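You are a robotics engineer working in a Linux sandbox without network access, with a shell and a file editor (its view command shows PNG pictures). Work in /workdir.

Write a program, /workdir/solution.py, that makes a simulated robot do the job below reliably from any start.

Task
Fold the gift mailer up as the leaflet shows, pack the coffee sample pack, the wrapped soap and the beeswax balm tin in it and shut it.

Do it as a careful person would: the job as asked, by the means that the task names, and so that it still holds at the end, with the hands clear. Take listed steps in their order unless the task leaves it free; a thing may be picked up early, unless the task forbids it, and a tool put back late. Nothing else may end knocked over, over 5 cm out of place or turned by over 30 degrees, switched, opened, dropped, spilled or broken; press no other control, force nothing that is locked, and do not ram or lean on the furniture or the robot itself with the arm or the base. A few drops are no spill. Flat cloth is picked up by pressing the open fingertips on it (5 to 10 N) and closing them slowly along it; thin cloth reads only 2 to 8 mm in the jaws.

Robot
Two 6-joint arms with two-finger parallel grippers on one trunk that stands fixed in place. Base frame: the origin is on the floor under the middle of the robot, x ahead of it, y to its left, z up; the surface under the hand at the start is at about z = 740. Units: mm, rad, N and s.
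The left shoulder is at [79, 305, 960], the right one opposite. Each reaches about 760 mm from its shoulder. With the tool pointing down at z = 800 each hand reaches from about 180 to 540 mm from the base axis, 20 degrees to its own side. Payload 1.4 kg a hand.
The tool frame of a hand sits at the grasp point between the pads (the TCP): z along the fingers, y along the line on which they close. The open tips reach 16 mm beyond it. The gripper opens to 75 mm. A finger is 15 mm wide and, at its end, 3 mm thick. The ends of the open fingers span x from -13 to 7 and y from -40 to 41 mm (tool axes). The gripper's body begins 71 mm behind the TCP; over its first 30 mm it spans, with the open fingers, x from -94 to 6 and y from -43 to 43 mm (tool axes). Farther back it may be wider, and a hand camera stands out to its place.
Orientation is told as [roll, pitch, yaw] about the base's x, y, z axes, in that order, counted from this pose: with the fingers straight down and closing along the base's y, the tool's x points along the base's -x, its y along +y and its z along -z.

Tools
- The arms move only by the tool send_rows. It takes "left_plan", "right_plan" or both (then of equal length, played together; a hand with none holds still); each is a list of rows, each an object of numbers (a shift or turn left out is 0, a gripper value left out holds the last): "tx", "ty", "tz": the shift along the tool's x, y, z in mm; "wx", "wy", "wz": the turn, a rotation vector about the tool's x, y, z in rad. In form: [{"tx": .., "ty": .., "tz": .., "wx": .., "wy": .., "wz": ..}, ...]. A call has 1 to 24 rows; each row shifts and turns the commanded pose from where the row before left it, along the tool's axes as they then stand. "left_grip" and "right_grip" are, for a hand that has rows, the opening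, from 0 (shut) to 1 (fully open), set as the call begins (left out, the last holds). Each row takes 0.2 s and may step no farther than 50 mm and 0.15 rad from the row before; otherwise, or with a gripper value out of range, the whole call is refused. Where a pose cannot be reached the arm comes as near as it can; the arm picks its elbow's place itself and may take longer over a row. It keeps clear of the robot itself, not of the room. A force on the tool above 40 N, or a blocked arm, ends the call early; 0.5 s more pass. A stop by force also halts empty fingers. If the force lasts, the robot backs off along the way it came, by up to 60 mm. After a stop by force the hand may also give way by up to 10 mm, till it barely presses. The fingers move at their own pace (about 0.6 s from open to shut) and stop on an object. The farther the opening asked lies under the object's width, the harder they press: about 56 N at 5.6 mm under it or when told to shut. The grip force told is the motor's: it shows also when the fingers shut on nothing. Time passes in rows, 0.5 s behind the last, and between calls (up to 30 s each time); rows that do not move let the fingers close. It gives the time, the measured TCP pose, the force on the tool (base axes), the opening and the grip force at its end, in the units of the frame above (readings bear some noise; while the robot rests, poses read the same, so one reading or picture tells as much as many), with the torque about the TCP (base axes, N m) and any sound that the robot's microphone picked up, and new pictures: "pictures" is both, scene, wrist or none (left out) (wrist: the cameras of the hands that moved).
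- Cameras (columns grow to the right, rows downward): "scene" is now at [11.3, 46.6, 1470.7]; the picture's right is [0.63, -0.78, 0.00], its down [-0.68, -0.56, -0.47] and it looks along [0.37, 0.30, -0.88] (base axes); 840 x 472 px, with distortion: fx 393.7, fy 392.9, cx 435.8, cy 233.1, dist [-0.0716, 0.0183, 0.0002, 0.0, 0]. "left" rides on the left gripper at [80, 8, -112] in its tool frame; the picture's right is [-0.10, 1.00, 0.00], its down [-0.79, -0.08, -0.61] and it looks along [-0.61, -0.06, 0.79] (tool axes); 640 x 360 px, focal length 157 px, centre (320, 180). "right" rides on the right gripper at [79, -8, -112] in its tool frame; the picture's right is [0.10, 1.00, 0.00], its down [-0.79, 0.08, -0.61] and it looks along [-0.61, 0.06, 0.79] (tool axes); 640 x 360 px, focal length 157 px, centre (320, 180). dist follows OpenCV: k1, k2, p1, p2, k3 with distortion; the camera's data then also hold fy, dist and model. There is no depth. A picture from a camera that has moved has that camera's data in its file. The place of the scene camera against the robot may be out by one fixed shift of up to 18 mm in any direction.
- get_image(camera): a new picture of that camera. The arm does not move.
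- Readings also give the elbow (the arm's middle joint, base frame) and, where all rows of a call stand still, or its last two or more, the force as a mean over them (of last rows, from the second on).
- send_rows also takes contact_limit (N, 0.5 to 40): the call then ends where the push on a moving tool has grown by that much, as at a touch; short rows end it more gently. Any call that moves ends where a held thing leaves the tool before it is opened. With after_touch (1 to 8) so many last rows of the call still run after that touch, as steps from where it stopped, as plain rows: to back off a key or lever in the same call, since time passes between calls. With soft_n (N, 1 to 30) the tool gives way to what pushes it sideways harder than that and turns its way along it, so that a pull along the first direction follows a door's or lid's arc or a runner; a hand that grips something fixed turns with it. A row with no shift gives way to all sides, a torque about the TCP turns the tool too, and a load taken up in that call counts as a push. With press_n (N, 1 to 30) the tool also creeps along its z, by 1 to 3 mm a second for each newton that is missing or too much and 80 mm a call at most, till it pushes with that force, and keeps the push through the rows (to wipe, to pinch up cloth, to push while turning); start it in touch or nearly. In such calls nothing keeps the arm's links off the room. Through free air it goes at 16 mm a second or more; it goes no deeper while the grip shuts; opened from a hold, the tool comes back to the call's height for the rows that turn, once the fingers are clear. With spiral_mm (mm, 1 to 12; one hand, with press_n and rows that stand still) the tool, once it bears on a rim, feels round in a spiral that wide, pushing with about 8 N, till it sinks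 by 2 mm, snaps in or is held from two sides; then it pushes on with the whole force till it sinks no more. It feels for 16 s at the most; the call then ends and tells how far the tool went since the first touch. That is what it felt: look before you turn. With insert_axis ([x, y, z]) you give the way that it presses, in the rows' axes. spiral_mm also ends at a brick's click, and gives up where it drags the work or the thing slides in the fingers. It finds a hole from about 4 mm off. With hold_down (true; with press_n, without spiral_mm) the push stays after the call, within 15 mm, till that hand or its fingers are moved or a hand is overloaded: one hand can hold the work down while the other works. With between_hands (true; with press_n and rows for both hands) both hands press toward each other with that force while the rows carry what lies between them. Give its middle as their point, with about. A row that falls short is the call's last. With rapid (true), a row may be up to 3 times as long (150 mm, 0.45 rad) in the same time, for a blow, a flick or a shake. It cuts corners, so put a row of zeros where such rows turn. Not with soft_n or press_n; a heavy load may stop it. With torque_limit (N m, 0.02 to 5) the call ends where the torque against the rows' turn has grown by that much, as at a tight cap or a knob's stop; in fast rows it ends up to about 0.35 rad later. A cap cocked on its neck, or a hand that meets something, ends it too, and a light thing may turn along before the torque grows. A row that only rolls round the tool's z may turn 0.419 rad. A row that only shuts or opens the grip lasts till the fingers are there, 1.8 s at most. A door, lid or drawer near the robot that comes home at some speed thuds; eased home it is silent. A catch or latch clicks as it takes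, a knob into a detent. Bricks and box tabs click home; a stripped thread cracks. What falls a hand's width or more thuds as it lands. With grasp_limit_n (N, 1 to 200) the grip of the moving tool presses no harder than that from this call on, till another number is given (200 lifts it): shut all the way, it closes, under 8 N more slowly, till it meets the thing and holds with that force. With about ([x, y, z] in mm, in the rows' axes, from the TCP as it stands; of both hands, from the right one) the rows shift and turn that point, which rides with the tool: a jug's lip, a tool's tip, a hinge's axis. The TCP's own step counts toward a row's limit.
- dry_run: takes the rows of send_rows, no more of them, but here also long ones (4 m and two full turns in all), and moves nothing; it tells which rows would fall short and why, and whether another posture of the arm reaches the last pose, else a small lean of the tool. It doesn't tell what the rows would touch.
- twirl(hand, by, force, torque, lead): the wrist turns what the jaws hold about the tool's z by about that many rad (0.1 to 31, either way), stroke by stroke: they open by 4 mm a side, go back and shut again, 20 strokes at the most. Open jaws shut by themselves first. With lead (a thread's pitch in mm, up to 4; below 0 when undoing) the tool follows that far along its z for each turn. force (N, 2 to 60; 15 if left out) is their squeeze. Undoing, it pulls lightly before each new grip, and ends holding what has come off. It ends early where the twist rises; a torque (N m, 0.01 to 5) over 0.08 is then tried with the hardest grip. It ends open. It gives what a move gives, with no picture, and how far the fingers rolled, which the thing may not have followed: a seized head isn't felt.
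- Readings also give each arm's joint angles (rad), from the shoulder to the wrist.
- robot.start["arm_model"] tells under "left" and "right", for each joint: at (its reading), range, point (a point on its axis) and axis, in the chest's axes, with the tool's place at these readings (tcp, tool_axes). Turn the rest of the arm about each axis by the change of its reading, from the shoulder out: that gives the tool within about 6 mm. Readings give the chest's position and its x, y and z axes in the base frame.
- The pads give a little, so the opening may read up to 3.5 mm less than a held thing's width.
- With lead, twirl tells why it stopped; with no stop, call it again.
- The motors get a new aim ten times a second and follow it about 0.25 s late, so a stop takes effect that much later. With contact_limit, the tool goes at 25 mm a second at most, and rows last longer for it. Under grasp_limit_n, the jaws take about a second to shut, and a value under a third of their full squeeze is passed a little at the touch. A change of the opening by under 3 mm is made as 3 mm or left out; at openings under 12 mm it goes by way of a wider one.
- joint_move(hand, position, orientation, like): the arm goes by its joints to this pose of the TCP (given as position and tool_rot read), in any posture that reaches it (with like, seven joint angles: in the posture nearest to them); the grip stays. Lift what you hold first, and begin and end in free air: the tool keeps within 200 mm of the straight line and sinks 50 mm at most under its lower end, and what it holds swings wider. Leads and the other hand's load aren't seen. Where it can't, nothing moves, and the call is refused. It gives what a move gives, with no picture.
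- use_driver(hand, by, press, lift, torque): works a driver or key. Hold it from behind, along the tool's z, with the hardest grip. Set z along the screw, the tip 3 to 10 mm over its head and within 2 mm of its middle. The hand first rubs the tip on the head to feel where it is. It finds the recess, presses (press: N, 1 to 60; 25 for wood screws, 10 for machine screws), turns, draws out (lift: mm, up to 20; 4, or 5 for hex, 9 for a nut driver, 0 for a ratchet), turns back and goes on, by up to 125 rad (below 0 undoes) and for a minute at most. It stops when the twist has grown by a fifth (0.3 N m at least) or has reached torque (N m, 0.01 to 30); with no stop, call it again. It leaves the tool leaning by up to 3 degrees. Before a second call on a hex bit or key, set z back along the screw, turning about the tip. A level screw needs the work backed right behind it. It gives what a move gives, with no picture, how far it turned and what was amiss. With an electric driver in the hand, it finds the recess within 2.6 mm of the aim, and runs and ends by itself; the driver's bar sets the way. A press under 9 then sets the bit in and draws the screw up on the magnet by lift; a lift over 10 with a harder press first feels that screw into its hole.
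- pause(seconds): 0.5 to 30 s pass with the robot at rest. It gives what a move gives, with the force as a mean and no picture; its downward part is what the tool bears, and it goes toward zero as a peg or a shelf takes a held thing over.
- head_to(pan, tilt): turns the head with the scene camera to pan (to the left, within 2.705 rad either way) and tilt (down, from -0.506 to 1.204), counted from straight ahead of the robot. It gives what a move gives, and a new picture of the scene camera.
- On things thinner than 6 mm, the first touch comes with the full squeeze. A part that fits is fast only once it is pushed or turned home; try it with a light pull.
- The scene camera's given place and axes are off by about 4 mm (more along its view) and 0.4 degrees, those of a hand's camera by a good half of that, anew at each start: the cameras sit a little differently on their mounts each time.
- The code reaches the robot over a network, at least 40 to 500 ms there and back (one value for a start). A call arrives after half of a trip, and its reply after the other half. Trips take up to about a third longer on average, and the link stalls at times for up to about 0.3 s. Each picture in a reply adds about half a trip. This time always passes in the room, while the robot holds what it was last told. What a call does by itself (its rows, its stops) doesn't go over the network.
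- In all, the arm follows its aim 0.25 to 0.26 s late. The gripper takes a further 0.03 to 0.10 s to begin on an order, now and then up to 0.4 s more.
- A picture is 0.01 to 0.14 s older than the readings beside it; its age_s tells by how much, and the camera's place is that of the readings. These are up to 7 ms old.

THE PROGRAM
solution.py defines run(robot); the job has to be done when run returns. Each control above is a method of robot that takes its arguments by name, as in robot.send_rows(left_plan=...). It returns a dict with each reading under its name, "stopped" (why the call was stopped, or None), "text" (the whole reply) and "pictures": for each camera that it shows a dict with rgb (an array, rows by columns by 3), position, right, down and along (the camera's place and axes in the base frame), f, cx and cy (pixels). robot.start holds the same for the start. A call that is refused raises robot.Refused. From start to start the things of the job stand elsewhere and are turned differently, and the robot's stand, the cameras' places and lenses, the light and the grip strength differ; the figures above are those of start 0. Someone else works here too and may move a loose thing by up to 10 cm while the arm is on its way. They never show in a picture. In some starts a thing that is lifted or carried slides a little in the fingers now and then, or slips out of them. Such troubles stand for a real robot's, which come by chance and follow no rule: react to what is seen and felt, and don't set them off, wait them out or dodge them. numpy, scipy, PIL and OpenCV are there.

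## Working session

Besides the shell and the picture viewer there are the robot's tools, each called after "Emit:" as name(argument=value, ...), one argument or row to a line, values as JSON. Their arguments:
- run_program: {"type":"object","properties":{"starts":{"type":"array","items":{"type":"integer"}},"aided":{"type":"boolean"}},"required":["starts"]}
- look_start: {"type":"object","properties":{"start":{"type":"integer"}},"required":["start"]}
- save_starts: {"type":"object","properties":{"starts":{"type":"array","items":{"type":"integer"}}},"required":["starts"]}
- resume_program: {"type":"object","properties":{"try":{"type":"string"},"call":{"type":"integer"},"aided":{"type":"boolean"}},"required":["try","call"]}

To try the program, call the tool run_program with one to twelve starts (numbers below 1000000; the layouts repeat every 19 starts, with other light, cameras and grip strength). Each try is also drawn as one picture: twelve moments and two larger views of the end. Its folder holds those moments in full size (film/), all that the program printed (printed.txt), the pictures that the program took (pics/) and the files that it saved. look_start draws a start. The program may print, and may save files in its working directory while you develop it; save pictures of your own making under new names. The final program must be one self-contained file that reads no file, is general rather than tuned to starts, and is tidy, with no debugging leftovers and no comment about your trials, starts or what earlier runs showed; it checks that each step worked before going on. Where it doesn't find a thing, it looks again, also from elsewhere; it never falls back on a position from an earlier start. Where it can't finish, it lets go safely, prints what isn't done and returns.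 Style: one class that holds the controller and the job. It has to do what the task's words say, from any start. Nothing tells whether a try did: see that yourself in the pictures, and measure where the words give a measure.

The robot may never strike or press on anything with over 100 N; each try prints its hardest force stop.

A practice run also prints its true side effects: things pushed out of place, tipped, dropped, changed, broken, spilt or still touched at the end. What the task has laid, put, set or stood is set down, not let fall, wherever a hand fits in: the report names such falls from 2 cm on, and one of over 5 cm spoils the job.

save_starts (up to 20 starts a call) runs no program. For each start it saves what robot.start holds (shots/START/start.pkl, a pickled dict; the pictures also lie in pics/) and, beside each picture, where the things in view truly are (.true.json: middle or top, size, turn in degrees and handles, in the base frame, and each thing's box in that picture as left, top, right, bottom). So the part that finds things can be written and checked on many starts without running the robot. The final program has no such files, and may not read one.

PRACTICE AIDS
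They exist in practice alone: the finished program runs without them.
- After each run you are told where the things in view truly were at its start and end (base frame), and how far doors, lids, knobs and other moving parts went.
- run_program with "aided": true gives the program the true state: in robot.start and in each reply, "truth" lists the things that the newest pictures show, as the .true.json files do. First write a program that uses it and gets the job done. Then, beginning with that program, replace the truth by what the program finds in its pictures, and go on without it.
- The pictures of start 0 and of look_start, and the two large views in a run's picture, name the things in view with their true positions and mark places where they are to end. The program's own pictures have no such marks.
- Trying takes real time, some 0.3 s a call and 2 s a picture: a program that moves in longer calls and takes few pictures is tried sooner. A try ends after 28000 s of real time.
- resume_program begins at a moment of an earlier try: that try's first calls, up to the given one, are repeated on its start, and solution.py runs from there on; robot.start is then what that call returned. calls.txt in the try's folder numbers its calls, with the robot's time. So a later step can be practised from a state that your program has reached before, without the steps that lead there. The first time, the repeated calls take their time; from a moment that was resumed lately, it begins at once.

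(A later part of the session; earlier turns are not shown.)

View /workdir/v/ends.png

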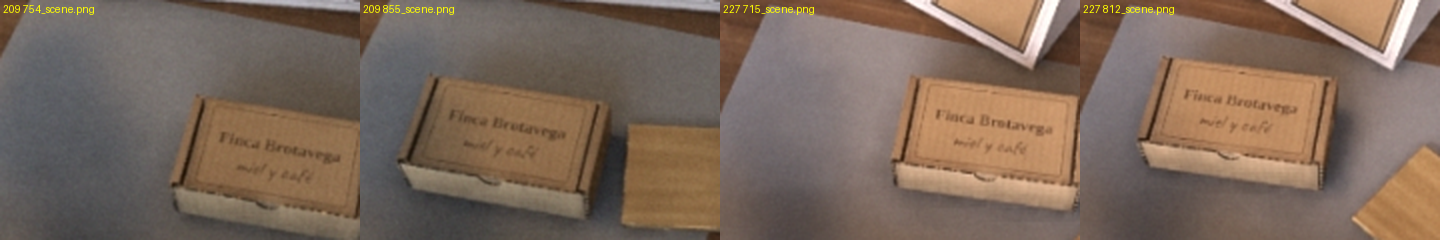

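Emit:
run_program(
  starts=[3807,3827,3848,3869,3889,3909,3929,3949,3969],
  aided=false,
)

```text
start 3807: the program ran to its end; ended at 1713 s after 875 calls; force stops 1, the hardest at 40 N; side effects: none; picture: runs/121_start3807/film.png
truly, at the start (base frame, mm): gift mailer middle [397.0, 146.0, 741.0], turned -27.0 degrees; coffee sample pack middle [616.0, -164.0, 756.0], turned -118.0 degrees; gift mailer inside top [398.0, 149.0, 743.0], turned -27.0 degrees; wrapped soap middle [539.0, -123.0, 756.0], turned -118.0 degrees; beeswax balm tin middle [475.0, -89.0, 756.0], turned -118.0 degrees; gift mailer left outer wall middle [294.0, 197.0, 741.0], turned to -0.0 degrees (shut 90.0, open 0.0); gift mailer left wall top middle [267.0, 211.0, 741.0], turned to -0.0 degrees (shut 90.0, open 0.0); gift mailer left front ear middle [269.0, 127.0, 741.0], turned to -0.0 degrees (shut 90.0, open 0.0); gift mailer left inner wall middle [241.0, 224.0, 741.0], turned to -0.0 degrees (shut 90.0, open 0.0); gift mailer left back ear middle [335.0, 259.0, 741.0], turned to 0.0 degrees (shut 90.0, open 0.0); gift mailer front wall middle [363.0, 78.0, 741.0], turned to 0.0 degrees (shut 90.0, open 0.0); gift mailer back wall middle [431.0, 213.0, 741.0], turned to -0.0 degrees (shut 90.0, open 0.0); gift mailer left lid wing middle [378.0, 323.0, 741.0], turned to 0.0 degrees (shut 90.0, open 0.0); gift mailer lid middle [464.0, 279.0, 741.0], turned to -0.0 degrees (shut 90.0, open 0.0); gift mailer right front ear middle [458.0, 32.0, 741.0], turned to -0.0 degrees (shut 90.0, open 0.0); gift mailer right outer wall middle [499.0, 94.0, 741.0], turned to -0.0 degrees (shut 90.0, open 0.0)
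truly, at the end (base frame, mm): gift mailer right wall top middle [463.0, 6.0, 795.0], turned to 80.9 degrees (shut 90.0, open 0.0); gift mailer right lid wing middle [462.0, 17.0, 773.0], turned to 96.7 degrees (shut 90.0, open 0.0); gift mailer right outer wall middle [463.0, 3.0, 768.0], turned to 89.5 degrees (shut 90.0, open 0.0); gift mailer right inner wall middle [462.0, 10.0, 770.0], turned to 98.2 degrees (shut 90.0, open 0.0); gift mailer lid middle [454.0, 91.0, 792.0], turned to 91.5 degrees (shut 90.0, open 0.0); gift mailer front wall middle [405.0, 86.0, 768.0], turned to 89.2 degrees (shut 90.0, open 0.0); goods board middle [549.0, -129.0, 744.0], turned -118.0 degrees; gift mailer left wall top middle [445.0, 176.0, 794.0], turned to 94.1 degrees (shut 90.0, open 0.0); gift mailer left inner wall middle [445.0, 172.0, 768.0], turned to 85.1 degrees (shut 90.0, open 0.0); gift mailer left outer wall middle [445.0, 179.0, 768.0], turned to 89.5 degrees (shut 90.0, open 0.0); yellow t-shirt middle [637.0, -335.0, 773.0], its own corners (two of the hem, then the upper outer ends) [[640.0, -401.0, 741.0], [642.0, -345.0, 741.0], [735.0, -307.0, 741.0], [559.0, -393.0, 746.0]], the middle of its top edge [643.0, -253.0, 742.0], 20% lying open; checked napkin middle [627.0, 721.0, 765.0], its own corners [[596.0, 724.0, 741.0], [656.0, 648.0, 745.0], [702.0, 724.0, 779.0], [538.0, 753.0, 742.0]], 20% lying open
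truly, parts that move: gift mailer left outer wall turns from 90 (shut) to 0 (open) degrees: -0 at the start, -0 to 90.5 on the way, 89.5 at the end; gift mailer left wall top turns from 90 (shut) to 0 (open) degrees: -0 at the start, -0 to 98.6 on the way, 94.1 at the end; gift mailer left front ear turns from 90 (shut) to 0 (open) degrees: -0 at the start, -12.2 to 153.5 on the way, 89.4 at the end; gift mailer left inner wall turns from 90 (shut) to 0 (open) degrees: -0 at the start, -0 to 109.8 on the way, 85.1 at the end; gift mailer left back ear turns from 90 (shut) to 0 (open) degrees: 0 at the start, -1.3 to 146.2 on the way, 89.4 at the end; gift mailer front wall turns from 90 (shut) to 0 (open) degrees: 0 at the start, 0 to 142.2 on the way, 89.2 at the end; gift mailer back wall turns from 90 (shut) to 0 (open) degrees: -0 at the start, -0 to 136.1 on the way, 91.3 at the end; gift mailer left lid wing turns from 90 (shut) to 0 (open) degrees: 0 at the start, -0.5 to 157.3 on the way, 91.6 at the end
The mailer is folded, packed and shut.

start 3827: the program ran to its end; ended at 1316 s after 657 calls; force stops 0; side effects: none; picture: runs/121_start3827/film.png
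truly, at the start (base frame, mm): gift mailer middle [394.0, 220.0, 741.0], turned -130.0 degrees; coffee sample pack middle [405.0, -133.0, 756.0], turned 83.0 degrees; gift mailer inside top [397.0, 217.0, 743.0], turned -130.0 degrees; wrapped soap middle [491.0, -144.0, 756.0], turned 83.0 degrees; beeswax balm tin middle [563.0, -153.0, 756.0], turned 83.0 degrees; gift mailer right outer wall middle [320.0, 132.0, 741.0], turned to -0.0 degrees (shut 90.0, open 0.0); gift mailer right wall top middle [301.0, 109.0, 741.0], turned to -0.0 degrees (shut 90.0, open 0.0); gift mailer right inner wall middle [282.0, 87.0, 741.0], turned to 0.0 degrees (shut 90.0, open 0.0); gift mailer right front ear middle [269.0, 186.0, 741.0], turned to -0.0 degrees (shut 90.0, open 0.0); gift mailer right back ear middle [383.0, 91.0, 741.0], turned to 0.0 degrees (shut 90.0, open 0.0); gift mailer front wall middle [337.0, 268.0, 741.0], turned to 0.0 degrees (shut 90.0, open 0.0); gift mailer back wall middle [452.0, 171.0, 741.0], turned to -0.0 degrees (shut 90.0, open 0.0); gift mailer right lid wing middle [447.0, 50.0, 741.0], turned to 0.0 degrees (shut 90.0, open 0.0); gift mailer lid middle [509.0, 124.0, 741.0], turned to -0.0 degrees (shut 90.0, open 0.0); gift mailer left outer wall middle [468.0, 308.0, 741.0], turned to -0.0 degrees (shut 90.0, open 0.0); gift mailer left front ear middle [406.0, 349.0, 741.0], turned to -0.0 degrees (shut 90.0, open 0.0)
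truly, at the end (base frame, mm): gift mailer inside top [412.0, 96.0, 743.0], turned -81.0 degrees; gift mailer right wall top middle [422.0, 11.0, 795.0], turned to 80.4 degrees (shut 90.0, open 0.0); gift mailer right lid wing middle [421.0, 19.0, 773.0], turned to 88.8 degrees (shut 90.0, open 0.0); gift mailer right outer wall middle [422.0, 8.0, 768.0], turned to 89.5 degrees (shut 90.0, open 0.0); gift mailer right inner wall middle [421.0, 15.0, 770.0], turned to 98.7 degrees (shut 90.0, open 0.0); gift mailer lid middle [409.0, 95.0, 792.0], turned to 91.5 degrees (shut 90.0, open 0.0); gift mailer front wall middle [360.0, 87.0, 768.0], turned to 89.2 degrees (shut 90.0, open 0.0); goods board middle [479.0, -143.0, 744.0], turned 83.0 degrees; gift mailer back wall middle [456.0, 103.0, 768.0], turned to 91.3 degrees (shut 90.0, open 0.0); gift mailer left wall top middle [395.0, 179.0, 795.0], turned to 82.1 degrees (shut 90.0, open 0.0); gift mailer left inner wall middle [395.0, 175.0, 770.0], turned to 97.1 degrees (shut 90.0, open 0.0); gift mailer left outer wall middle [394.0, 182.0, 768.0], turned to 89.5 degrees (shut 90.0, open 0.0); yellow t-shirt middle [637.0, -335.0, 773.0], its own corners (two of the hem, then the upper outer ends) [[640.0, -401.0, 741.0], [642.0, -345.0, 741.0], [735.0, -307.0, 741.0], [559.0, -393.0, 746.0]], the middle of its top edge [643.0, -253.0, 742.0], 20% lying open; checked napkin middle [627.0, 721.0, 765.0], its own corners [[596.0, 724.0, 741.0], [656.0, 648.0, 745.0], [702.0, 724.0, 779.0], [538.0, 753.0, 742.0]], 20% lying open
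truly, parts that move: gift mailer right outer wall turns from 90 (shut) to 0 (open) degrees: -0 at the start, -0 to 90.5 on the way, 89.5 at the end; gift mailer right wall top turns from 90 (shut) to 0 (open) degrees: -0 at the start, -0 to 99.1 on the way, 80.4 at the end; gift mailer right inner wall turns from 90 (shut) to 0 (open) degrees: 0 at the start, 0 to 110.5 on the way, 98.7 at the end; gift mailer right front ear turns from 90 (shut) to 0 (open) degrees: -0 at the start, -11.9 to 154.1 on the way, 89.4 at the end; gift mailer right back ear turns from 90 (shut) to 0 (open) degrees: 0 at the start, -3.6 to 141.6 on the way, 89.4 at the end; gift mailer front wall turns from 90 (shut) to 0 (open) degrees: 0 at the start, 0 to 142.1 on the way, 89.2 at the end; gift mailer back wall turns from 90 (shut) to 0 (open) degrees: -0 at the start, -0 to 137.1 on the way, 91.3 at the end; gift mailer right lid wing turns from 90 (shut) to 0 (open) degrees: 0 at the start, -1.3 to 151.3 on the way, 88.8 at the end
The mailer is folded, packed and shut.

start 3848: the program ran to its end; ended at 1089 s after 707 calls; force stops 0; side effects: none; picture: runs/121_start3848/film.png
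truly, at the start (base frame, mm): gift mailer middle [358.0, 258.0, 741.0], turned -100.0 degrees; coffee sample pack middle [421.0, -87.0, 756.0], turned 103.0 degrees; gift mailer inside top [362.0, 257.0, 743.0], turned -100.0 degrees; wrapped soap middle [506.0, -68.0, 756.0], turned 103.0 degrees; beeswax balm tin middle [577.0, -52.0, 756.0], turned 103.0 degrees; gift mailer right outer wall middle [339.0, 145.0, 741.0], turned to -0.0 degrees (shut 90.0, open 0.0); gift mailer right front ear middle [267.0, 166.0, 741.0], turned to -0.0 degrees (shut 90.0, open 0.0); gift mailer front wall middle [284.0, 271.0, 741.0], turned to 0.0 degrees (shut 90.0, open 0.0); gift mailer right wall top middle [334.0, 115.0, 741.0], turned to -0.0 degrees (shut 90.0, open 0.0); gift mailer right back ear middle [413.0, 141.0, 741.0], turned to 0.0 degrees (shut 90.0, open 0.0); gift mailer back wall middle [433.0, 245.0, 741.0], turned to -0.0 degrees (shut 90.0, open 0.0); gift mailer right inner wall middle [329.0, 87.0, 741.0], turned to 0.0 degrees (shut 90.0, open 0.0); gift mailer right lid wing middle [490.0, 138.0, 741.0], turned to 0.0 degrees (shut 90.0, open 0.0); goods board middle [494.0, -71.0, 744.0], turned 103.0 degrees; gift mailer lid middle [505.0, 233.0, 741.0], turned to -0.0 degrees (shut 90.0, open 0.0); gift mailer left outer wall middle [378.0, 372.0, 741.0], turned to -0.0 degrees (shut 90.0, open 0.0)
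truly, at the end (base frame, mm): gift mailer right wall top middle [411.0, 18.0, 795.0], turned to 81.5 degrees (shut 90.0, open 0.0); gift mailer right lid wing middle [411.0, 27.0, 773.0], turned to 90.4 degrees (shut 90.0, open 0.0); gift mailer right outer wall middle [412.0, 15.0, 768.0], turned to 89.5 degrees (shut 90.0, open 0.0); gift mailer right inner wall middle [411.0, 22.0, 770.0], turned to 97.7 degrees (shut 90.0, open 0.0); gift mailer lid middle [404.0, 103.0, 792.0], turned to 91.5 degrees (shut 90.0, open 0.0); goods board middle [494.0, -71.0, 744.0], turned 103.0 degrees; gift mailer front wall middle [354.0, 99.0, 768.0], turned to 89.2 degrees (shut 90.0, open 0.0); gift mailer back wall middle [452.0, 107.0, 768.0], turned to 91.3 degrees (shut 90.0, open 0.0); gift mailer left wall top middle [396.0, 188.0, 794.0], turned to 94.9 degrees (shut 90.0, open 0.0); gift mailer left outer wall middle [396.0, 191.0, 768.0], turned to 89.5 degrees (shut 90.0, open 0.0); gift mailer left inner wall middle [396.0, 184.0, 768.0], turned to 84.3 degrees (shut 90.0, open 0.0); yellow t-shirt middle [587.0, -285.0, 773.0], its own corners (two of the hem, then the upper outer ends) [[590.0, -351.0, 741.0], [592.0, -295.0, 741.0], [685.0, -257.0, 741.0], [509.0, -342.0, 746.0]], the middle of its top edge [593.0, -203.0, 742.0], 20% lying open
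truly, parts that move: gift mailer right outer wall turns from 90 (shut) to 0 (open) degrees: -0 at the start, -0 to 90.5 on the way, 89.5 at the end; gift mailer right front ear turns from 90 (shut) to 0 (open) degrees: -0 at the start, -12.9 to 148.9 on the way, 89.4 at the end; gift mailer front wall turns from 90 (shut) to 0 (open) degrees: 0 at the start, 0 to 142.6 on the way, 89.2 at the end; gift mailer right wall top turns from 90 (shut) to 0 (open) degrees: -0 at the start, -0 to 99 on the way, 81.5 at the end; gift mailer right back ear turns from 90 (shut) to 0 (open) degrees: 0 at the start, -3.6 to 141.8 on the way, 89.4 at the end; gift mailer back wall turns from 90 (shut) to 0 (open) degrees: -0 at the start, -0.1 to 137.2 on the way, 91.3 at the end; gift mailer right inner wall turns from 90 (shut) to 0 (open) degrees: 0 at the start, 0 to 111 on the way, 97.7 at the end; gift mailer right lid wing turns from 90 (shut) to 0 (open) degrees: 0 at the start, -0.6 to 156.5 on the way, 90.4 at the end
The mailer is folded, packed and shut.

start 3869: the program ran to its end; ended at 1094 s after 702 calls; force stops 0; side effects: none; picture: runs/121_start3869/film.png
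truly, at the start (base frame, mm): gift mailer middle [329.0, 52.0, 741.0], turned -40.0 degrees; coffee sample pack middle [513.0, -255.0, 756.0], turned -101.0 degrees; gift mailer inside top [332.0, 55.0, 743.0], turned -40.0 degrees; wrapped soap middle [428.0, -239.0, 756.0], turned -101.0 degrees; beeswax balm tin middle [356.0, -225.0, 756.0], turned -101.0 degrees; gift mailer front wall middle [281.0, -5.0, 741.0], turned to 0.0 degrees (shut 90.0, open 0.0); gift mailer left front ear middle [200.0, 64.0, 741.0], turned to -0.0 degrees (shut 90.0, open 0.0); gift mailer left outer wall middle [241.0, 126.0, 741.0], turned to -0.0 degrees (shut 90.0, open 0.0); gift mailer left wall top middle [218.0, 146.0, 741.0], turned to -0.0 degrees (shut 90.0, open 0.0); gift mailer back wall middle [378.0, 110.0, 741.0], turned to -0.0 degrees (shut 90.0, open 0.0); gift mailer left back ear middle [296.0, 177.0, 741.0], turned to 0.0 degrees (shut 90.0, open 0.0); gift mailer right front ear middle [362.0, -73.0, 741.0], turned to -0.0 degrees (shut 90.0, open 0.0); gift mailer left inner wall middle [196.0, 164.0, 741.0], turned to -0.0 degrees (shut 90.0, open 0.0); gift mailer right outer wall middle [417.0, -22.0, 741.0], turned to -0.0 degrees (shut 90.0, open 0.0); goods board middle [440.0, -241.0, 744.0], turned -101.0 degrees; gift mailer right back ear middle [458.0, 40.0, 741.0], turned to 0.0 degrees (shut 90.0, open 0.0)
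truly, at the end (base frame, mm): gift mailer inside top [407.0, 85.0, 743.0], turned -88.0 degrees; gift mailer right wall top middle [406.0, 0.0, 795.0], turned to 82.1 degrees (shut 90.0, open 0.0); gift mailer right lid wing middle [406.0, 9.0, 773.0], turned to 92.8 degrees (shut 90.0, open 0.0); gift mailer right outer wall middle [406.0, -3.0, 768.0], turned to 89.5 degrees (shut 90.0, open 0.0); gift mailer right inner wall middle [406.0, 4.0, 770.0], turned to 97.0 degrees (shut 90.0, open 0.0); gift mailer lid middle [403.0, 85.0, 792.0], turned to 91.5 degrees (shut 90.0, open 0.0); gift mailer front wall middle [353.0, 83.0, 768.0], turned to 89.2 degrees (shut 90.0, open 0.0); gift mailer left wall top middle [399.0, 170.0, 794.0], turned to 94.0 degrees (shut 90.0, open 0.0); goods board middle [440.0, -241.0, 744.0], turned -101.0 degrees; gift mailer left inner wall middle [400.0, 167.0, 768.0], turned to 85.2 degrees (shut 90.0, open 0.0); gift mailer left outer wall middle [399.0, 174.0, 768.0], turned to 89.5 degrees (shut 90.0, open 0.0); checked napkin middle [525.0, 622.0, 763.0], its own corners [[496.0, 624.0, 741.0], [555.0, 548.0, 746.0], [594.0, 632.0, 785.0], [438.0, 653.0, 742.0]], 19% lying open; mailer leaflet middle [746.0, 83.0, 873.0], turned -83.0 degrees
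truly, parts that move: gift mailer front wall turns from 90 (shut) to 0 (open) degrees: 0 at the start, 0 to 143.4 on the way, 89.2 at the end; gift mailer left front ear turns from 90 (shut) to 0 (open) degrees: -0 at the start, -14.6 to 147.5 on the way, 89.4 at the end; gift mailer left outer wall turns from 90 (shut) to 0 (open) degrees: -0 at the start, -0 to 90.5 on the way, 89.5 at the end; gift mailer left wall top turns from 90 (shut) to 0 (open) degrees: -0 at the start, -0 to 98.3 on the way, 94 at the end; gift mailer back wall turns from 90 (shut) to 0 (open) degrees: -0 at the start, -0 to 137 on the way, 91.3 at the end; gift mailer left back ear turns from 90 (shut) to 0 (open) degrees: 0 at the start, -1.2 to 146.5 on the way, 89.4 at the end; gift mailer right front ear turns from 90 (shut) to 0 (open) degrees: -0 at the start, -14.6 to 153.3 on the way, 89.4 at the end; gift mailer left inner wall turns from 90 (shut) to 0 (open) degrees: -0 at the start, -0 to 109.4 on the way, 85.2 at the end
Could not pack the wrapped soap this time: the wrapped soap is not in the fingers.
The mailer is folded, packed and shut.

start 3889: the program ran to its end; ended at 1222 s after 680 calls; force stops 0; side effects: none; picture: runs/121_start3889/film.png
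truly, at the start (base frame, mm): gift mailer middle [391.0, 23.0, 741.0], turned -49.0 degrees; coffee sample pack middle [307.0, -287.0, 756.0], turned 91.0 degrees; gift mailer inside top [394.0, 26.0, 743.0], turned -49.0 degrees; wrapped soap middle [394.0, -285.0, 756.0], turned 91.0 degrees; beeswax balm tin middle [467.0, -283.0, 756.0], turned 91.0 degrees; gift mailer left front ear middle [266.0, 54.0, 741.0], turned to -0.0 degrees (shut 90.0, open 0.0); gift mailer left outer wall middle [316.0, 110.0, 741.0], turned to -0.0 degrees (shut 90.0, open 0.0); gift mailer front wall middle [335.0, -27.0, 741.0], turned to 0.0 degrees (shut 90.0, open 0.0); gift mailer left wall top middle [296.0, 132.0, 741.0], turned to -0.0 degrees (shut 90.0, open 0.0); gift mailer left inner wall middle [277.0, 154.0, 741.0], turned to -0.0 degrees (shut 90.0, open 0.0); gift mailer left back ear middle [378.0, 151.0, 741.0], turned to 0.0 degrees (shut 90.0, open 0.0); goods board middle [382.0, -285.0, 744.0], turned 91.0 degrees; gift mailer back wall middle [448.0, 73.0, 741.0], turned to -0.0 degrees (shut 90.0, open 0.0); gift mailer right front ear middle [405.0, -106.0, 741.0], turned to -0.0 degrees (shut 90.0, open 0.0); gift mailer right outer wall middle [467.0, -64.0, 741.0], turned to -0.0 degrees (shut 90.0, open 0.0); gift mailer left lid wing middle [441.0, 194.0, 741.0], turned to 0.0 degrees (shut 90.0, open 0.0)
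truly, at the end (base frame, mm): gift mailer inside top [412.0, 96.0, 743.0], turned -86.0 degrees; gift mailer right wall top middle [414.0, 11.0, 795.0], turned to 83.0 degrees (shut 90.0, open 0.0); gift mailer right outer wall middle [414.0, 8.0, 768.0], turned to 89.5 degrees (shut 90.0, open 0.0); gift mailer right lid wing middle [414.0, 21.0, 773.0], turned to 94.1 degrees (shut 90.0, open 0.0); gift mailer right inner wall middle [414.0, 15.0, 770.0], turned to 96.2 degrees (shut 90.0, open 0.0); gift mailer lid middle [409.0, 96.0, 792.0], turned to 91.5 degrees (shut 90.0, open 0.0); gift mailer front wall middle [359.0, 93.0, 768.0], turned to 89.2 degrees (shut 90.0, open 0.0); gift mailer back wall middle [456.0, 99.0, 768.0], turned to 91.3 degrees (shut 90.0, open 0.0); gift mailer left wall top middle [403.0, 181.0, 794.0], turned to 94.9 degrees (shut 90.0, open 0.0); goods board middle [382.0, -285.0, 744.0], turned 91.0 degrees; gift mailer left inner wall middle [403.0, 177.0, 768.0], turned to 84.3 degrees (shut 90.0, open 0.0); gift mailer left outer wall middle [402.0, 185.0, 768.0], turned to 89.5 degrees (shut 90.0, open 0.0); checked napkin middle [577.0, 572.0, 765.0], its own corners [[546.0, 575.0, 741.0], [605.0, 499.0, 745.0], [652.0, 575.0, 779.0], [487.0, 604.0, 742.0]], 20% lying open
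truly, parts that move: gift mailer left front ear turns from 90 (shut) to 0 (open) degrees: -0 at the start, -12.8 to 155 on the way, 89.4 at the end; gift mailer left outer wall turns from 90 (shut) to 0 (open) degrees: -0 at the start, -0 to 90.5 on the way, 89.5 at the end; gift mailer front wall turns from 90 (shut) to 0 (open) degrees: 0 at the start, 0 to 142.5 on the way, 89.2 at the end; gift mailer left wall top turns from 90 (shut) to 0 (open) degrees: -0 at the start, -0 to 98.2 on the way, 94.9 at the end; gift mailer left inner wall turns from 90 (shut) to 0 (open) degrees: -0 at the start, -0 to 104.7 on the way, 84.3 at the end; gift mailer left back ear turns from 90 (shut) to 0 (open) degrees: 0 at the start, -2 to 141.9 on the way, 89.4 at the end; gift mailer back wall turns from 90 (shut) to 0 (open) degrees: -0 at the start, -0 to 136 on the way, 91.3 at the end; gift mailer right front ear turns from 90 (shut) to 0 (open) degrees: -0 at the start, -12.8 to 148.8 on the way, 89.4 at the end
Could not prise up the front wall this time: the edge of the front wall is not in the fingers.
The mailer is folded, packed and shut.

start 3909: the program ran to its end; ended at 1084 s after 641 calls; force stops 0; side effects: none; picture: runs/121_start3909/film.png
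truly, at the start (base frame, mm): gift mailer middle [331.0, 242.0, 741.0], turned -49.0 degrees; coffee sample pack middle [441.0, -226.0, 756.0], turned -120.0 degrees; gift mailer inside top [334.0, 244.0, 743.0], turned -49.0 degrees; wrapped soap middle [365.0, -183.0, 756.0], turned -120.0 degrees; beeswax balm tin middle [302.0, -147.0, 756.0], turned -120.0 degrees; gift mailer front wall middle [273.0, 193.0, 741.0], turned to 0.0 degrees (shut 90.0, open 0.0); gift mailer right front ear middle [343.0, 113.0, 741.0], turned to -0.0 degrees (shut 90.0, open 0.0); gift mailer right outer wall middle [405.0, 154.0, 741.0], turned to -0.0 degrees (shut 90.0, open 0.0); gift mailer right wall top middle [425.0, 132.0, 741.0], turned to -0.0 degrees (shut 90.0, open 0.0); gift mailer right inner wall middle [444.0, 109.0, 741.0], turned to 0.0 degrees (shut 90.0, open 0.0); gift mailer left front ear middle [205.0, 274.0, 741.0], turned to -0.0 degrees (shut 90.0, open 0.0); gift mailer back wall middle [388.0, 291.0, 741.0], turned to -0.0 degrees (shut 90.0, open 0.0); gift mailer right back ear middle [456.0, 209.0, 741.0], turned to 0.0 degrees (shut 90.0, open 0.0); goods board middle [376.0, -189.0, 744.0], turned -120.0 degrees; gift mailer left outer wall middle [256.0, 329.0, 741.0], turned to -0.0 degrees (shut 90.0, open 0.0); gift mailer left wall top middle [236.0, 352.0, 741.0], turned to -0.0 degrees (shut 90.0, open 0.0)
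truly, at the end (base frame, mm): gift mailer right wall top middle [420.0, 8.0, 795.0], turned to 80.9 degrees (shut 90.0, open 0.0); gift mailer right lid wing middle [421.0, 16.0, 773.0], turned to 89.1 degrees (shut 90.0, open 0.0); gift mailer right outer wall middle [421.0, 5.0, 768.0], turned to 89.5 degrees (shut 90.0, open 0.0); gift mailer right inner wall middle [420.0, 12.0, 770.0], turned to 98.2 degrees (shut 90.0, open 0.0); gift mailer lid middle [414.0, 93.0, 792.0], turned to 91.5 degrees (shut 90.0, open 0.0); goods board middle [376.0, -189.0, 744.0], turned -120.0 degrees; gift mailer front wall middle [365.0, 89.0, 768.0], turned to 89.2 degrees (shut 90.0, open 0.0); gift mailer back wall middle [462.0, 97.0, 768.0], turned to 91.3 degrees (shut 90.0, open 0.0); gift mailer left wall top middle [407.0, 178.0, 794.0], turned to 94.9 degrees (shut 90.0, open 0.0); gift mailer left lid wing middle [409.0, 167.0, 773.0], turned to 96.9 degrees (shut 90.0, open 0.0); gift mailer left inner wall middle [408.0, 174.0, 768.0], turned to 84.3 degrees (shut 90.0, open 0.0); gift mailer left outer wall middle [407.0, 181.0, 768.0], turned to 89.5 degrees (shut 90.0, open 0.0); checked napkin middle [527.0, 672.0, 765.0], its own corners [[496.0, 675.0, 741.0], [555.0, 599.0, 745.0], [602.0, 675.0, 779.0], [437.0, 704.0, 742.0]], 20% lying open; yellow t-shirt middle [537.0, -385.0, 773.0], its own corners (two of the hem, then the upper outer ends) [[540.0, -451.0, 741.0], [542.0, -395.0, 741.0], [635.0, -357.0, 741.0], [459.0, -442.0, 746.0]], the middle of its top edge [543.0, -303.0, 742.0], 20% lying open; mailer leaflet middle [757.0, 72.0, 873.0], turned -84.0 degrees
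truly, parts that move: gift mailer front wall turns from 90 (shut) to 0 (open) degrees: 0 at the start, 0 to 143.6 on the way, 89.2 at the end; gift mailer right front ear turns from 90 (shut) to 0 (open) degrees: -0 at the start, -15.9 to 154.1 on the way, 89.4 at the end; gift mailer right outer wall turns from 90 (shut) to 0 (open) degrees: -0 at the start, -0 to 90.5 on the way, 89.5 at the end; gift mailer right wall top turns from 90 (shut) to 0 (open) degrees: -0 at the start, -0 to 99.3 on the way, 80.9 at the end; gift mailer right inner wall turns from 90 (shut) to 0 (open) degrees: 0 at the start, 0 to 109.4 on the way, 98.2 at the end; gift mailer left front ear turns from 90 (shut) to 0 (open) degrees: -0 at the start, -15.9 to 147.9 on the way, 89.4 at the end; gift mailer back wall turns from 90 (shut) to 0 (open) degrees: -0 at the start, -0 to 137.5 on the way, 91.3 at the end; gift mailer right back ear turns from 90 (shut) to 0 (open) degrees: 0 at the start, -4.1 to 143.5 on the way, 89.4 at the end
Could not pack the wrapped soap this time: the wrapped soap has been moved.
The mailer is folded, packed and shut.

start 3929: the program ran to its end; ended at 1008 s after 651 calls; force stops 0; side effects: none; picture: runs/121_start3929/film.png
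truly, at the start (base frame, mm): gift mailer middle [347.0, 152.0, 741.0], turned -101.0 degrees; coffee sample pack middle [457.0, -180.0, 756.0], turned -83.0 degrees; gift mailer inside top [351.0, 151.0, 743.0], turned -101.0 degrees; wrapped soap middle [371.0, -191.0, 756.0], turned -83.0 degrees; beeswax balm tin middle [298.0, -200.0, 756.0], turned -83.0 degrees; goods board middle [383.0, -190.0, 744.0], turned -83.0 degrees; gift mailer right outer wall middle [324.0, 39.0, 741.0], turned to -0.0 degrees (shut 90.0, open 0.0); gift mailer front wall middle [273.0, 167.0, 741.0], turned to 0.0 degrees (shut 90.0, open 0.0); gift mailer right front ear middle [254.0, 62.0, 741.0], turned to -0.0 degrees (shut 90.0, open 0.0); gift mailer right wall top middle [319.0, 10.0, 741.0], turned to -0.0 degrees (shut 90.0, open 0.0); gift mailer back wall middle [421.0, 138.0, 741.0], turned to -0.0 degrees (shut 90.0, open 0.0); gift mailer right back ear middle [399.0, 34.0, 741.0], turned to 0.0 degrees (shut 90.0, open 0.0); gift mailer right inner wall middle [313.0, -18.0, 741.0], turned to 0.0 degrees (shut 90.0, open 0.0); gift mailer left front ear middle [294.0, 270.0, 741.0], turned to -0.0 degrees (shut 90.0, open 0.0); gift mailer left outer wall middle [369.0, 265.0, 741.0], turned to -0.0 degrees (shut 90.0, open 0.0); gift mailer lid middle [493.0, 123.0, 741.0], turned to -0.0 degrees (shut 90.0, open 0.0)
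truly, at the end (base frame, mm): gift mailer right wall top middle [411.0, 3.0, 795.0], turned to 82.9 degrees (shut 90.0, open 0.0); gift mailer right lid wing middle [411.0, 11.0, 773.0], turned to 90.8 degrees (shut 90.0, open 0.0); gift mailer right outer wall middle [411.0, 0.0, 768.0], turned to 89.5 degrees (shut 90.0, open 0.0); gift mailer right inner wall middle [411.0, 7.0, 770.0], turned to 96.2 degrees (shut 90.0, open 0.0); gift mailer lid middle [404.0, 88.0, 792.0], turned to 91.5 degrees (shut 90.0, open 0.0); gift mailer front wall middle [355.0, 84.0, 768.0], turned to 89.2 degrees (shut 90.0, open 0.0); goods board middle [383.0, -190.0, 744.0], turned -83.0 degrees; gift mailer left wall top middle [397.0, 173.0, 795.0], turned to 90.0 degrees (shut 90.0, open 0.0); gift mailer left inner wall middle [397.0, 169.0, 769.0], turned to 89.2 degrees (shut 90.0, open 0.0); gift mailer left outer wall middle [397.0, 176.0, 768.0], turned to 89.5 degrees (shut 90.0, open 0.0); checked napkin middle [527.0, 621.0, 765.0], its own corners [[496.0, 624.0, 741.0], [556.0, 548.0, 745.0], [602.0, 624.0, 779.0], [438.0, 653.0, 742.0]], 20% lying open; mailer leaflet middle [717.0, 46.0, 873.0], turned -108.0 degrees
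truly, parts that move: gift mailer right outer wall turns from 90 (shut) to 0 (open) degrees: -0 at the start, -0 to 90.5 on the way, 89.5 at the end; gift mailer front wall turns from 90 (shut) to 0 (open) degrees: 0 at the start, 0 to 142.4 on the way, 89.2 at the end; gift mailer right front ear turns from 90 (shut) to 0 (open) degrees: -0 at the start, -12.6 to 151.9 on the way, 89.4 at the end; gift mailer right wall top turns from 90 (shut) to 0 (open) degrees: -0 at the start, -0.1 to 98.8 on the way, 82.9 at the end; gift mailer back wall turns from 90 (shut) to 0 (open) degrees: -0 at the start, -0 to 138.3 on the way, 91.3 at the end; gift mailer right back ear turns from 90 (shut) to 0 (open) degrees: 0 at the start, -5.4 to 138.2 on the way, 89.4 at the end; gift mailer right inner wall turns from 90 (shut) to 0 (open) degrees: 0 at the start, 0 to 106.9 on the way, 96.2 at the end; gift mailer left front ear turns from 90 (shut) to 0 (open) degrees: -0 at the start, -12.6 to 154.8 on the way, 89.4 at the end
Could not pack the beeswax balm tin this time: the beeswax balm tin has been moved.
The mailer is folded, packed and shut.

start 3949: the program ran to its end; ended at 1092 s after 660 calls; force stops 0; side effects: none; picture: runs/121_start3949/film.png
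truly, at the start (base frame, mm): gift mailer middle [337.0, 110.0, 741.0], turned 139.0 degrees; coffee sample pack middle [479.0, -204.0, 756.0], turned -86.0 degrees; gift mailer inside top [334.0, 106.0, 743.0], turned 139.0 degrees; wrapped soap middle [392.0, -211.0, 756.0], turned -86.0 degrees; beeswax balm tin middle [319.0, -217.0, 756.0], turned -86.0 degrees; goods board middle [404.0, -210.0, 744.0], turned -86.0 degrees; gift mailer back wall middle [288.0, 52.0, 741.0], turned to -0.0 degrees (shut 90.0, open 0.0); gift mailer front wall middle [386.0, 167.0, 741.0], turned to 0.0 degrees (shut 90.0, open 0.0); gift mailer right outer wall middle [250.0, 184.0, 741.0], turned to -0.0 degrees (shut 90.0, open 0.0); gift mailer right back ear middle [208.0, 122.0, 741.0], turned to 0.0 degrees (shut 90.0, open 0.0); gift mailer left lid wing middle [312.0, -67.0, 741.0], turned to 0.0 degrees (shut 90.0, open 0.0); gift mailer left outer wall middle [424.0, 35.0, 741.0], turned to -0.0 degrees (shut 90.0, open 0.0); gift mailer lid middle [240.0, -4.0, 741.0], turned to -0.0 degrees (shut 90.0, open 0.0); gift mailer left back ear middle [369.0, -16.0, 741.0], turned to 0.0 degrees (shut 90.0, open 0.0); gift mailer right front ear middle [305.0, 235.0, 741.0], turned to -0.0 degrees (shut 90.0, open 0.0); gift mailer right wall top middle [227.0, 204.0, 741.0], turned to -0.0 degrees (shut 90.0, open 0.0)
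truly, at the end (base frame, mm): gift mailer inside top [410.0, 98.0, 743.0], turned -80.0 degrees; gift mailer right wall top middle [421.0, 13.0, 795.0], turned to 81.7 degrees (shut 90.0, open 0.0); gift mailer right lid wing middle [420.0, 21.0, 773.0], turned to 88.8 degrees (shut 90.0, open 0.0); gift mailer right outer wall middle [421.0, 10.0, 768.0], turned to 89.5 degrees (shut 90.0, open 0.0); gift mailer right inner wall middle [420.0, 17.0, 770.0], turned to 97.4 degrees (shut 90.0, open 0.0); gift mailer lid middle [406.0, 97.0, 792.0], turned to 91.5 degrees (shut 90.0, open 0.0); gift mailer front wall middle [357.0, 88.0, 768.0], turned to 89.2 degrees (shut 90.0, open 0.0); goods board middle [404.0, -210.0, 744.0], turned -86.0 degrees; gift mailer left wall top middle [390.0, 181.0, 794.0], turned to 94.9 degrees (shut 90.0, open 0.0); gift mailer left inner wall middle [391.0, 177.0, 768.0], turned to 84.3 degrees (shut 90.0, open 0.0); gift mailer left outer wall middle [390.0, 184.0, 768.0], turned to 89.5 degrees (shut 90.0, open 0.0); checked napkin middle [477.0, 671.0, 765.0], its own corners [[446.0, 674.0, 741.0], [506.0, 598.0, 745.0], [552.0, 674.0, 779.0], [388.0, 703.0, 742.0]], 20% lying open; yellow t-shirt middle [487.0, -385.0, 773.0], its own corners (two of the hem, then the upper outer ends) [[490.0, -451.0, 741.0], [492.0, -395.0, 741.0], [585.0, -357.0, 741.0], [409.0, -443.0, 746.0]], the middle of its top edge [493.0, -303.0, 742.0], 20% lying open; mailer leaflet middle [725.0, 33.0, 873.0], turned -96.0 degrees
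truly, parts that move: gift mailer back wall turns from 90 (shut) to 0 (open) degrees: -0 at the start, -0 to 137.7 on the way, 91.3 at the end; gift mailer front wall turns from 90 (shut) to 0 (open) degrees: 0 at the start, 0 to 144.7 on the way, 89.2 at the end; gift mailer right outer wall turns from 90 (shut) to 0 (open) degrees: -0 at the start, -0 to 90.5 on the way, 89.5 at the end; gift mailer right back ear turns from 90 (shut) to 0 (open) degrees: 0 at the start, -4.4 to 143 on the way, 89.4 at the end; gift mailer left lid wing turns from 90 (shut) to 0 (open) degrees: 0 at the start, -0.6 to 156 on the way, 90.5 at the end; gift mailer left outer wall turns from 90 (shut) to 0 (open) degrees: -0 at the start, -0 to 90.5 on the way, 89.5 at the end; gift mailer lid turns from 90 (shut) to 0 (open) degrees: -0 at the start, -2.6 to 91.5 on the way, 91.5 at the end; gift mailer left back ear turns from 90 (shut) to 0 (open) degrees: 0 at the start, -4.4 to 142.7 on the way, 89.4 at the end
The mailer is folded, packed and shut.

start 3969: the program ran to its end; ended at 1381 s after 831 calls; force stops 1, the hardest at 42 N; side effects: none; picture: runs/121_start3969/film.png
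truly, at the start (base frame, mm): gift mailer middle [367.0, 133.0, 741.0], turned -81.0 degrees; coffee sample pack middle [437.0, -128.0, 756.0], turned -81.0 degrees; gift mailer inside top [371.0, 134.0, 743.0], turned -81.0 degrees; wrapped soap middle [351.0, -141.0, 756.0], turned -81.0 degrees; beeswax balm tin middle [279.0, -152.0, 756.0], turned -81.0 degrees; gift mailer front wall middle [293.0, 122.0, 741.0], turned to 0.0 degrees (shut 90.0, open 0.0); goods board middle [363.0, -139.0, 744.0], turned -81.0 degrees; gift mailer right front ear middle [310.0, 17.0, 741.0], turned to -0.0 degrees (shut 90.0, open 0.0); gift mailer right inner wall middle [393.0, -39.0, 741.0], turned to 0.0 degrees (shut 90.0, open 0.0); gift mailer right outer wall middle [384.0, 19.0, 741.0], turned to -0.0 degrees (shut 90.0, open 0.0); gift mailer left front ear middle [278.0, 227.0, 741.0], turned to -0.0 degrees (shut 90.0, open 0.0); gift mailer back wall middle [442.0, 144.0, 741.0], turned to -0.0 degrees (shut 90.0, open 0.0); gift mailer right wall top middle [389.0, -10.0, 741.0], turned to -0.0 degrees (shut 90.0, open 0.0); gift mailer left outer wall middle [349.0, 247.0, 741.0], turned to -0.0 degrees (shut 90.0, open 0.0); gift mailer right back ear middle [456.0, 39.0, 741.0], turned to 0.0 degrees (shut 90.0, open 0.0); gift mailer left wall top middle [345.0, 276.0, 741.0], turned to -0.0 degrees (shut 90.0, open 0.0)
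truly, at the end (base frame, mm): gift mailer middle [382.0, 189.0, 741.0], turned -89.0 degrees; coffee sample pack middle [437.0, -128.0, 756.0], turned -81.0 degrees; gift mailer inside top [386.0, 189.0, 743.0], turned -89.0 degrees; wrapped soap middle [351.0, -141.0, 756.0], turned -81.0 degrees; beeswax balm tin middle [279.0, -152.0, 756.0], turned -81.0 degrees; gift mailer left lid wing middle [437.0, 287.0, 841.0], turned to 0.3 degrees (shut 90.0, open 0.0); gift mailer right lid wing middle [442.0, 95.0, 841.0], turned to -0.4 degrees (shut 90.0, open 0.0); gift mailer left wall top middle [379.0, 309.0, 788.0], turned to 28.4 degrees (shut 90.0, open 0.0); gift mailer left inner wall middle [379.0, 286.0, 801.0], turned to 74.6 degrees (shut 90.0, open 0.0); goods board middle [363.0, -139.0, 744.0], turned -81.0 degrees; gift mailer right inner wall middle [386.0, 15.0, 743.0], turned to 0.3 degrees (shut 90.0, open 0.0); gift mailer tuck flap middle [431.0, 191.0, 910.0], turned to 10.5 degrees (shut 90.0, open 0.0); gift mailer left outer wall middle [379.0, 293.0, 763.0], turned to 53.9 degrees (shut 90.0, open 0.0); gift mailer right wall top middle [385.0, 44.0, 742.0], turned to 0.4 degrees (shut 90.0, open 0.0); gift mailer left back ear middle [413.0, 277.0, 770.0], turned to 83.8 degrees (shut 90.0, open 0.0); gift mailer left front ear middle [349.0, 274.0, 769.0], turned to 87.7 degrees (shut 90.0, open 0.0)
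truly, parts that move: gift mailer front wall turns from 90 (shut) to 0 (open) degrees: 0 at the start, 0 to 149.9 on the way, 83.9 at the end; gift mailer right front ear turns from 90 (shut) to 0 (open) degrees: -0 at the start, -33.8 to 153.2 on the way, 89 at the end; gift mailer right inner wall turns from 90 (shut) to 0 (open) degrees: 0 at the start, 0 to 0.3 on the way, 0.3 at the end; gift mailer right outer wall turns from 90 (shut) to 0 (open) degrees: -0 at the start, -0 to 1.4 on the way, 0.6 at the end; gift mailer left front ear turns from 90 (shut) to 0 (open) degrees: -0 at the start, -33.8 to 150.1 on the way, 87.7 at the end; gift mailer back wall turns from 90 (shut) to 0 (open) degrees: -0 at the start, -0.1 to 137.4 on the way, 78.3 at the end; gift mailer right wall top turns from 90 (shut) to 0 (open) degrees: -0 at the start, -0 to 0.4 on the way, 0.4 at the end; gift mailer left outer wall turns from 90 (shut) to 0 (open) degrees: -0 at the start, -0 to 94 on the way, 53.9 at the end
Could not raise the walls this time: the mailer does not show where it should be.
Giving up: six tries to roll the left side wall have failed.
Not done: roll the left side wall, roll the right side wall, pack the coffee sample pack, pack the wrapped soap, pack the beeswax balm tin, fold in the right wing, crease the tuck flap, fold in the left wing, shut the lid.
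```

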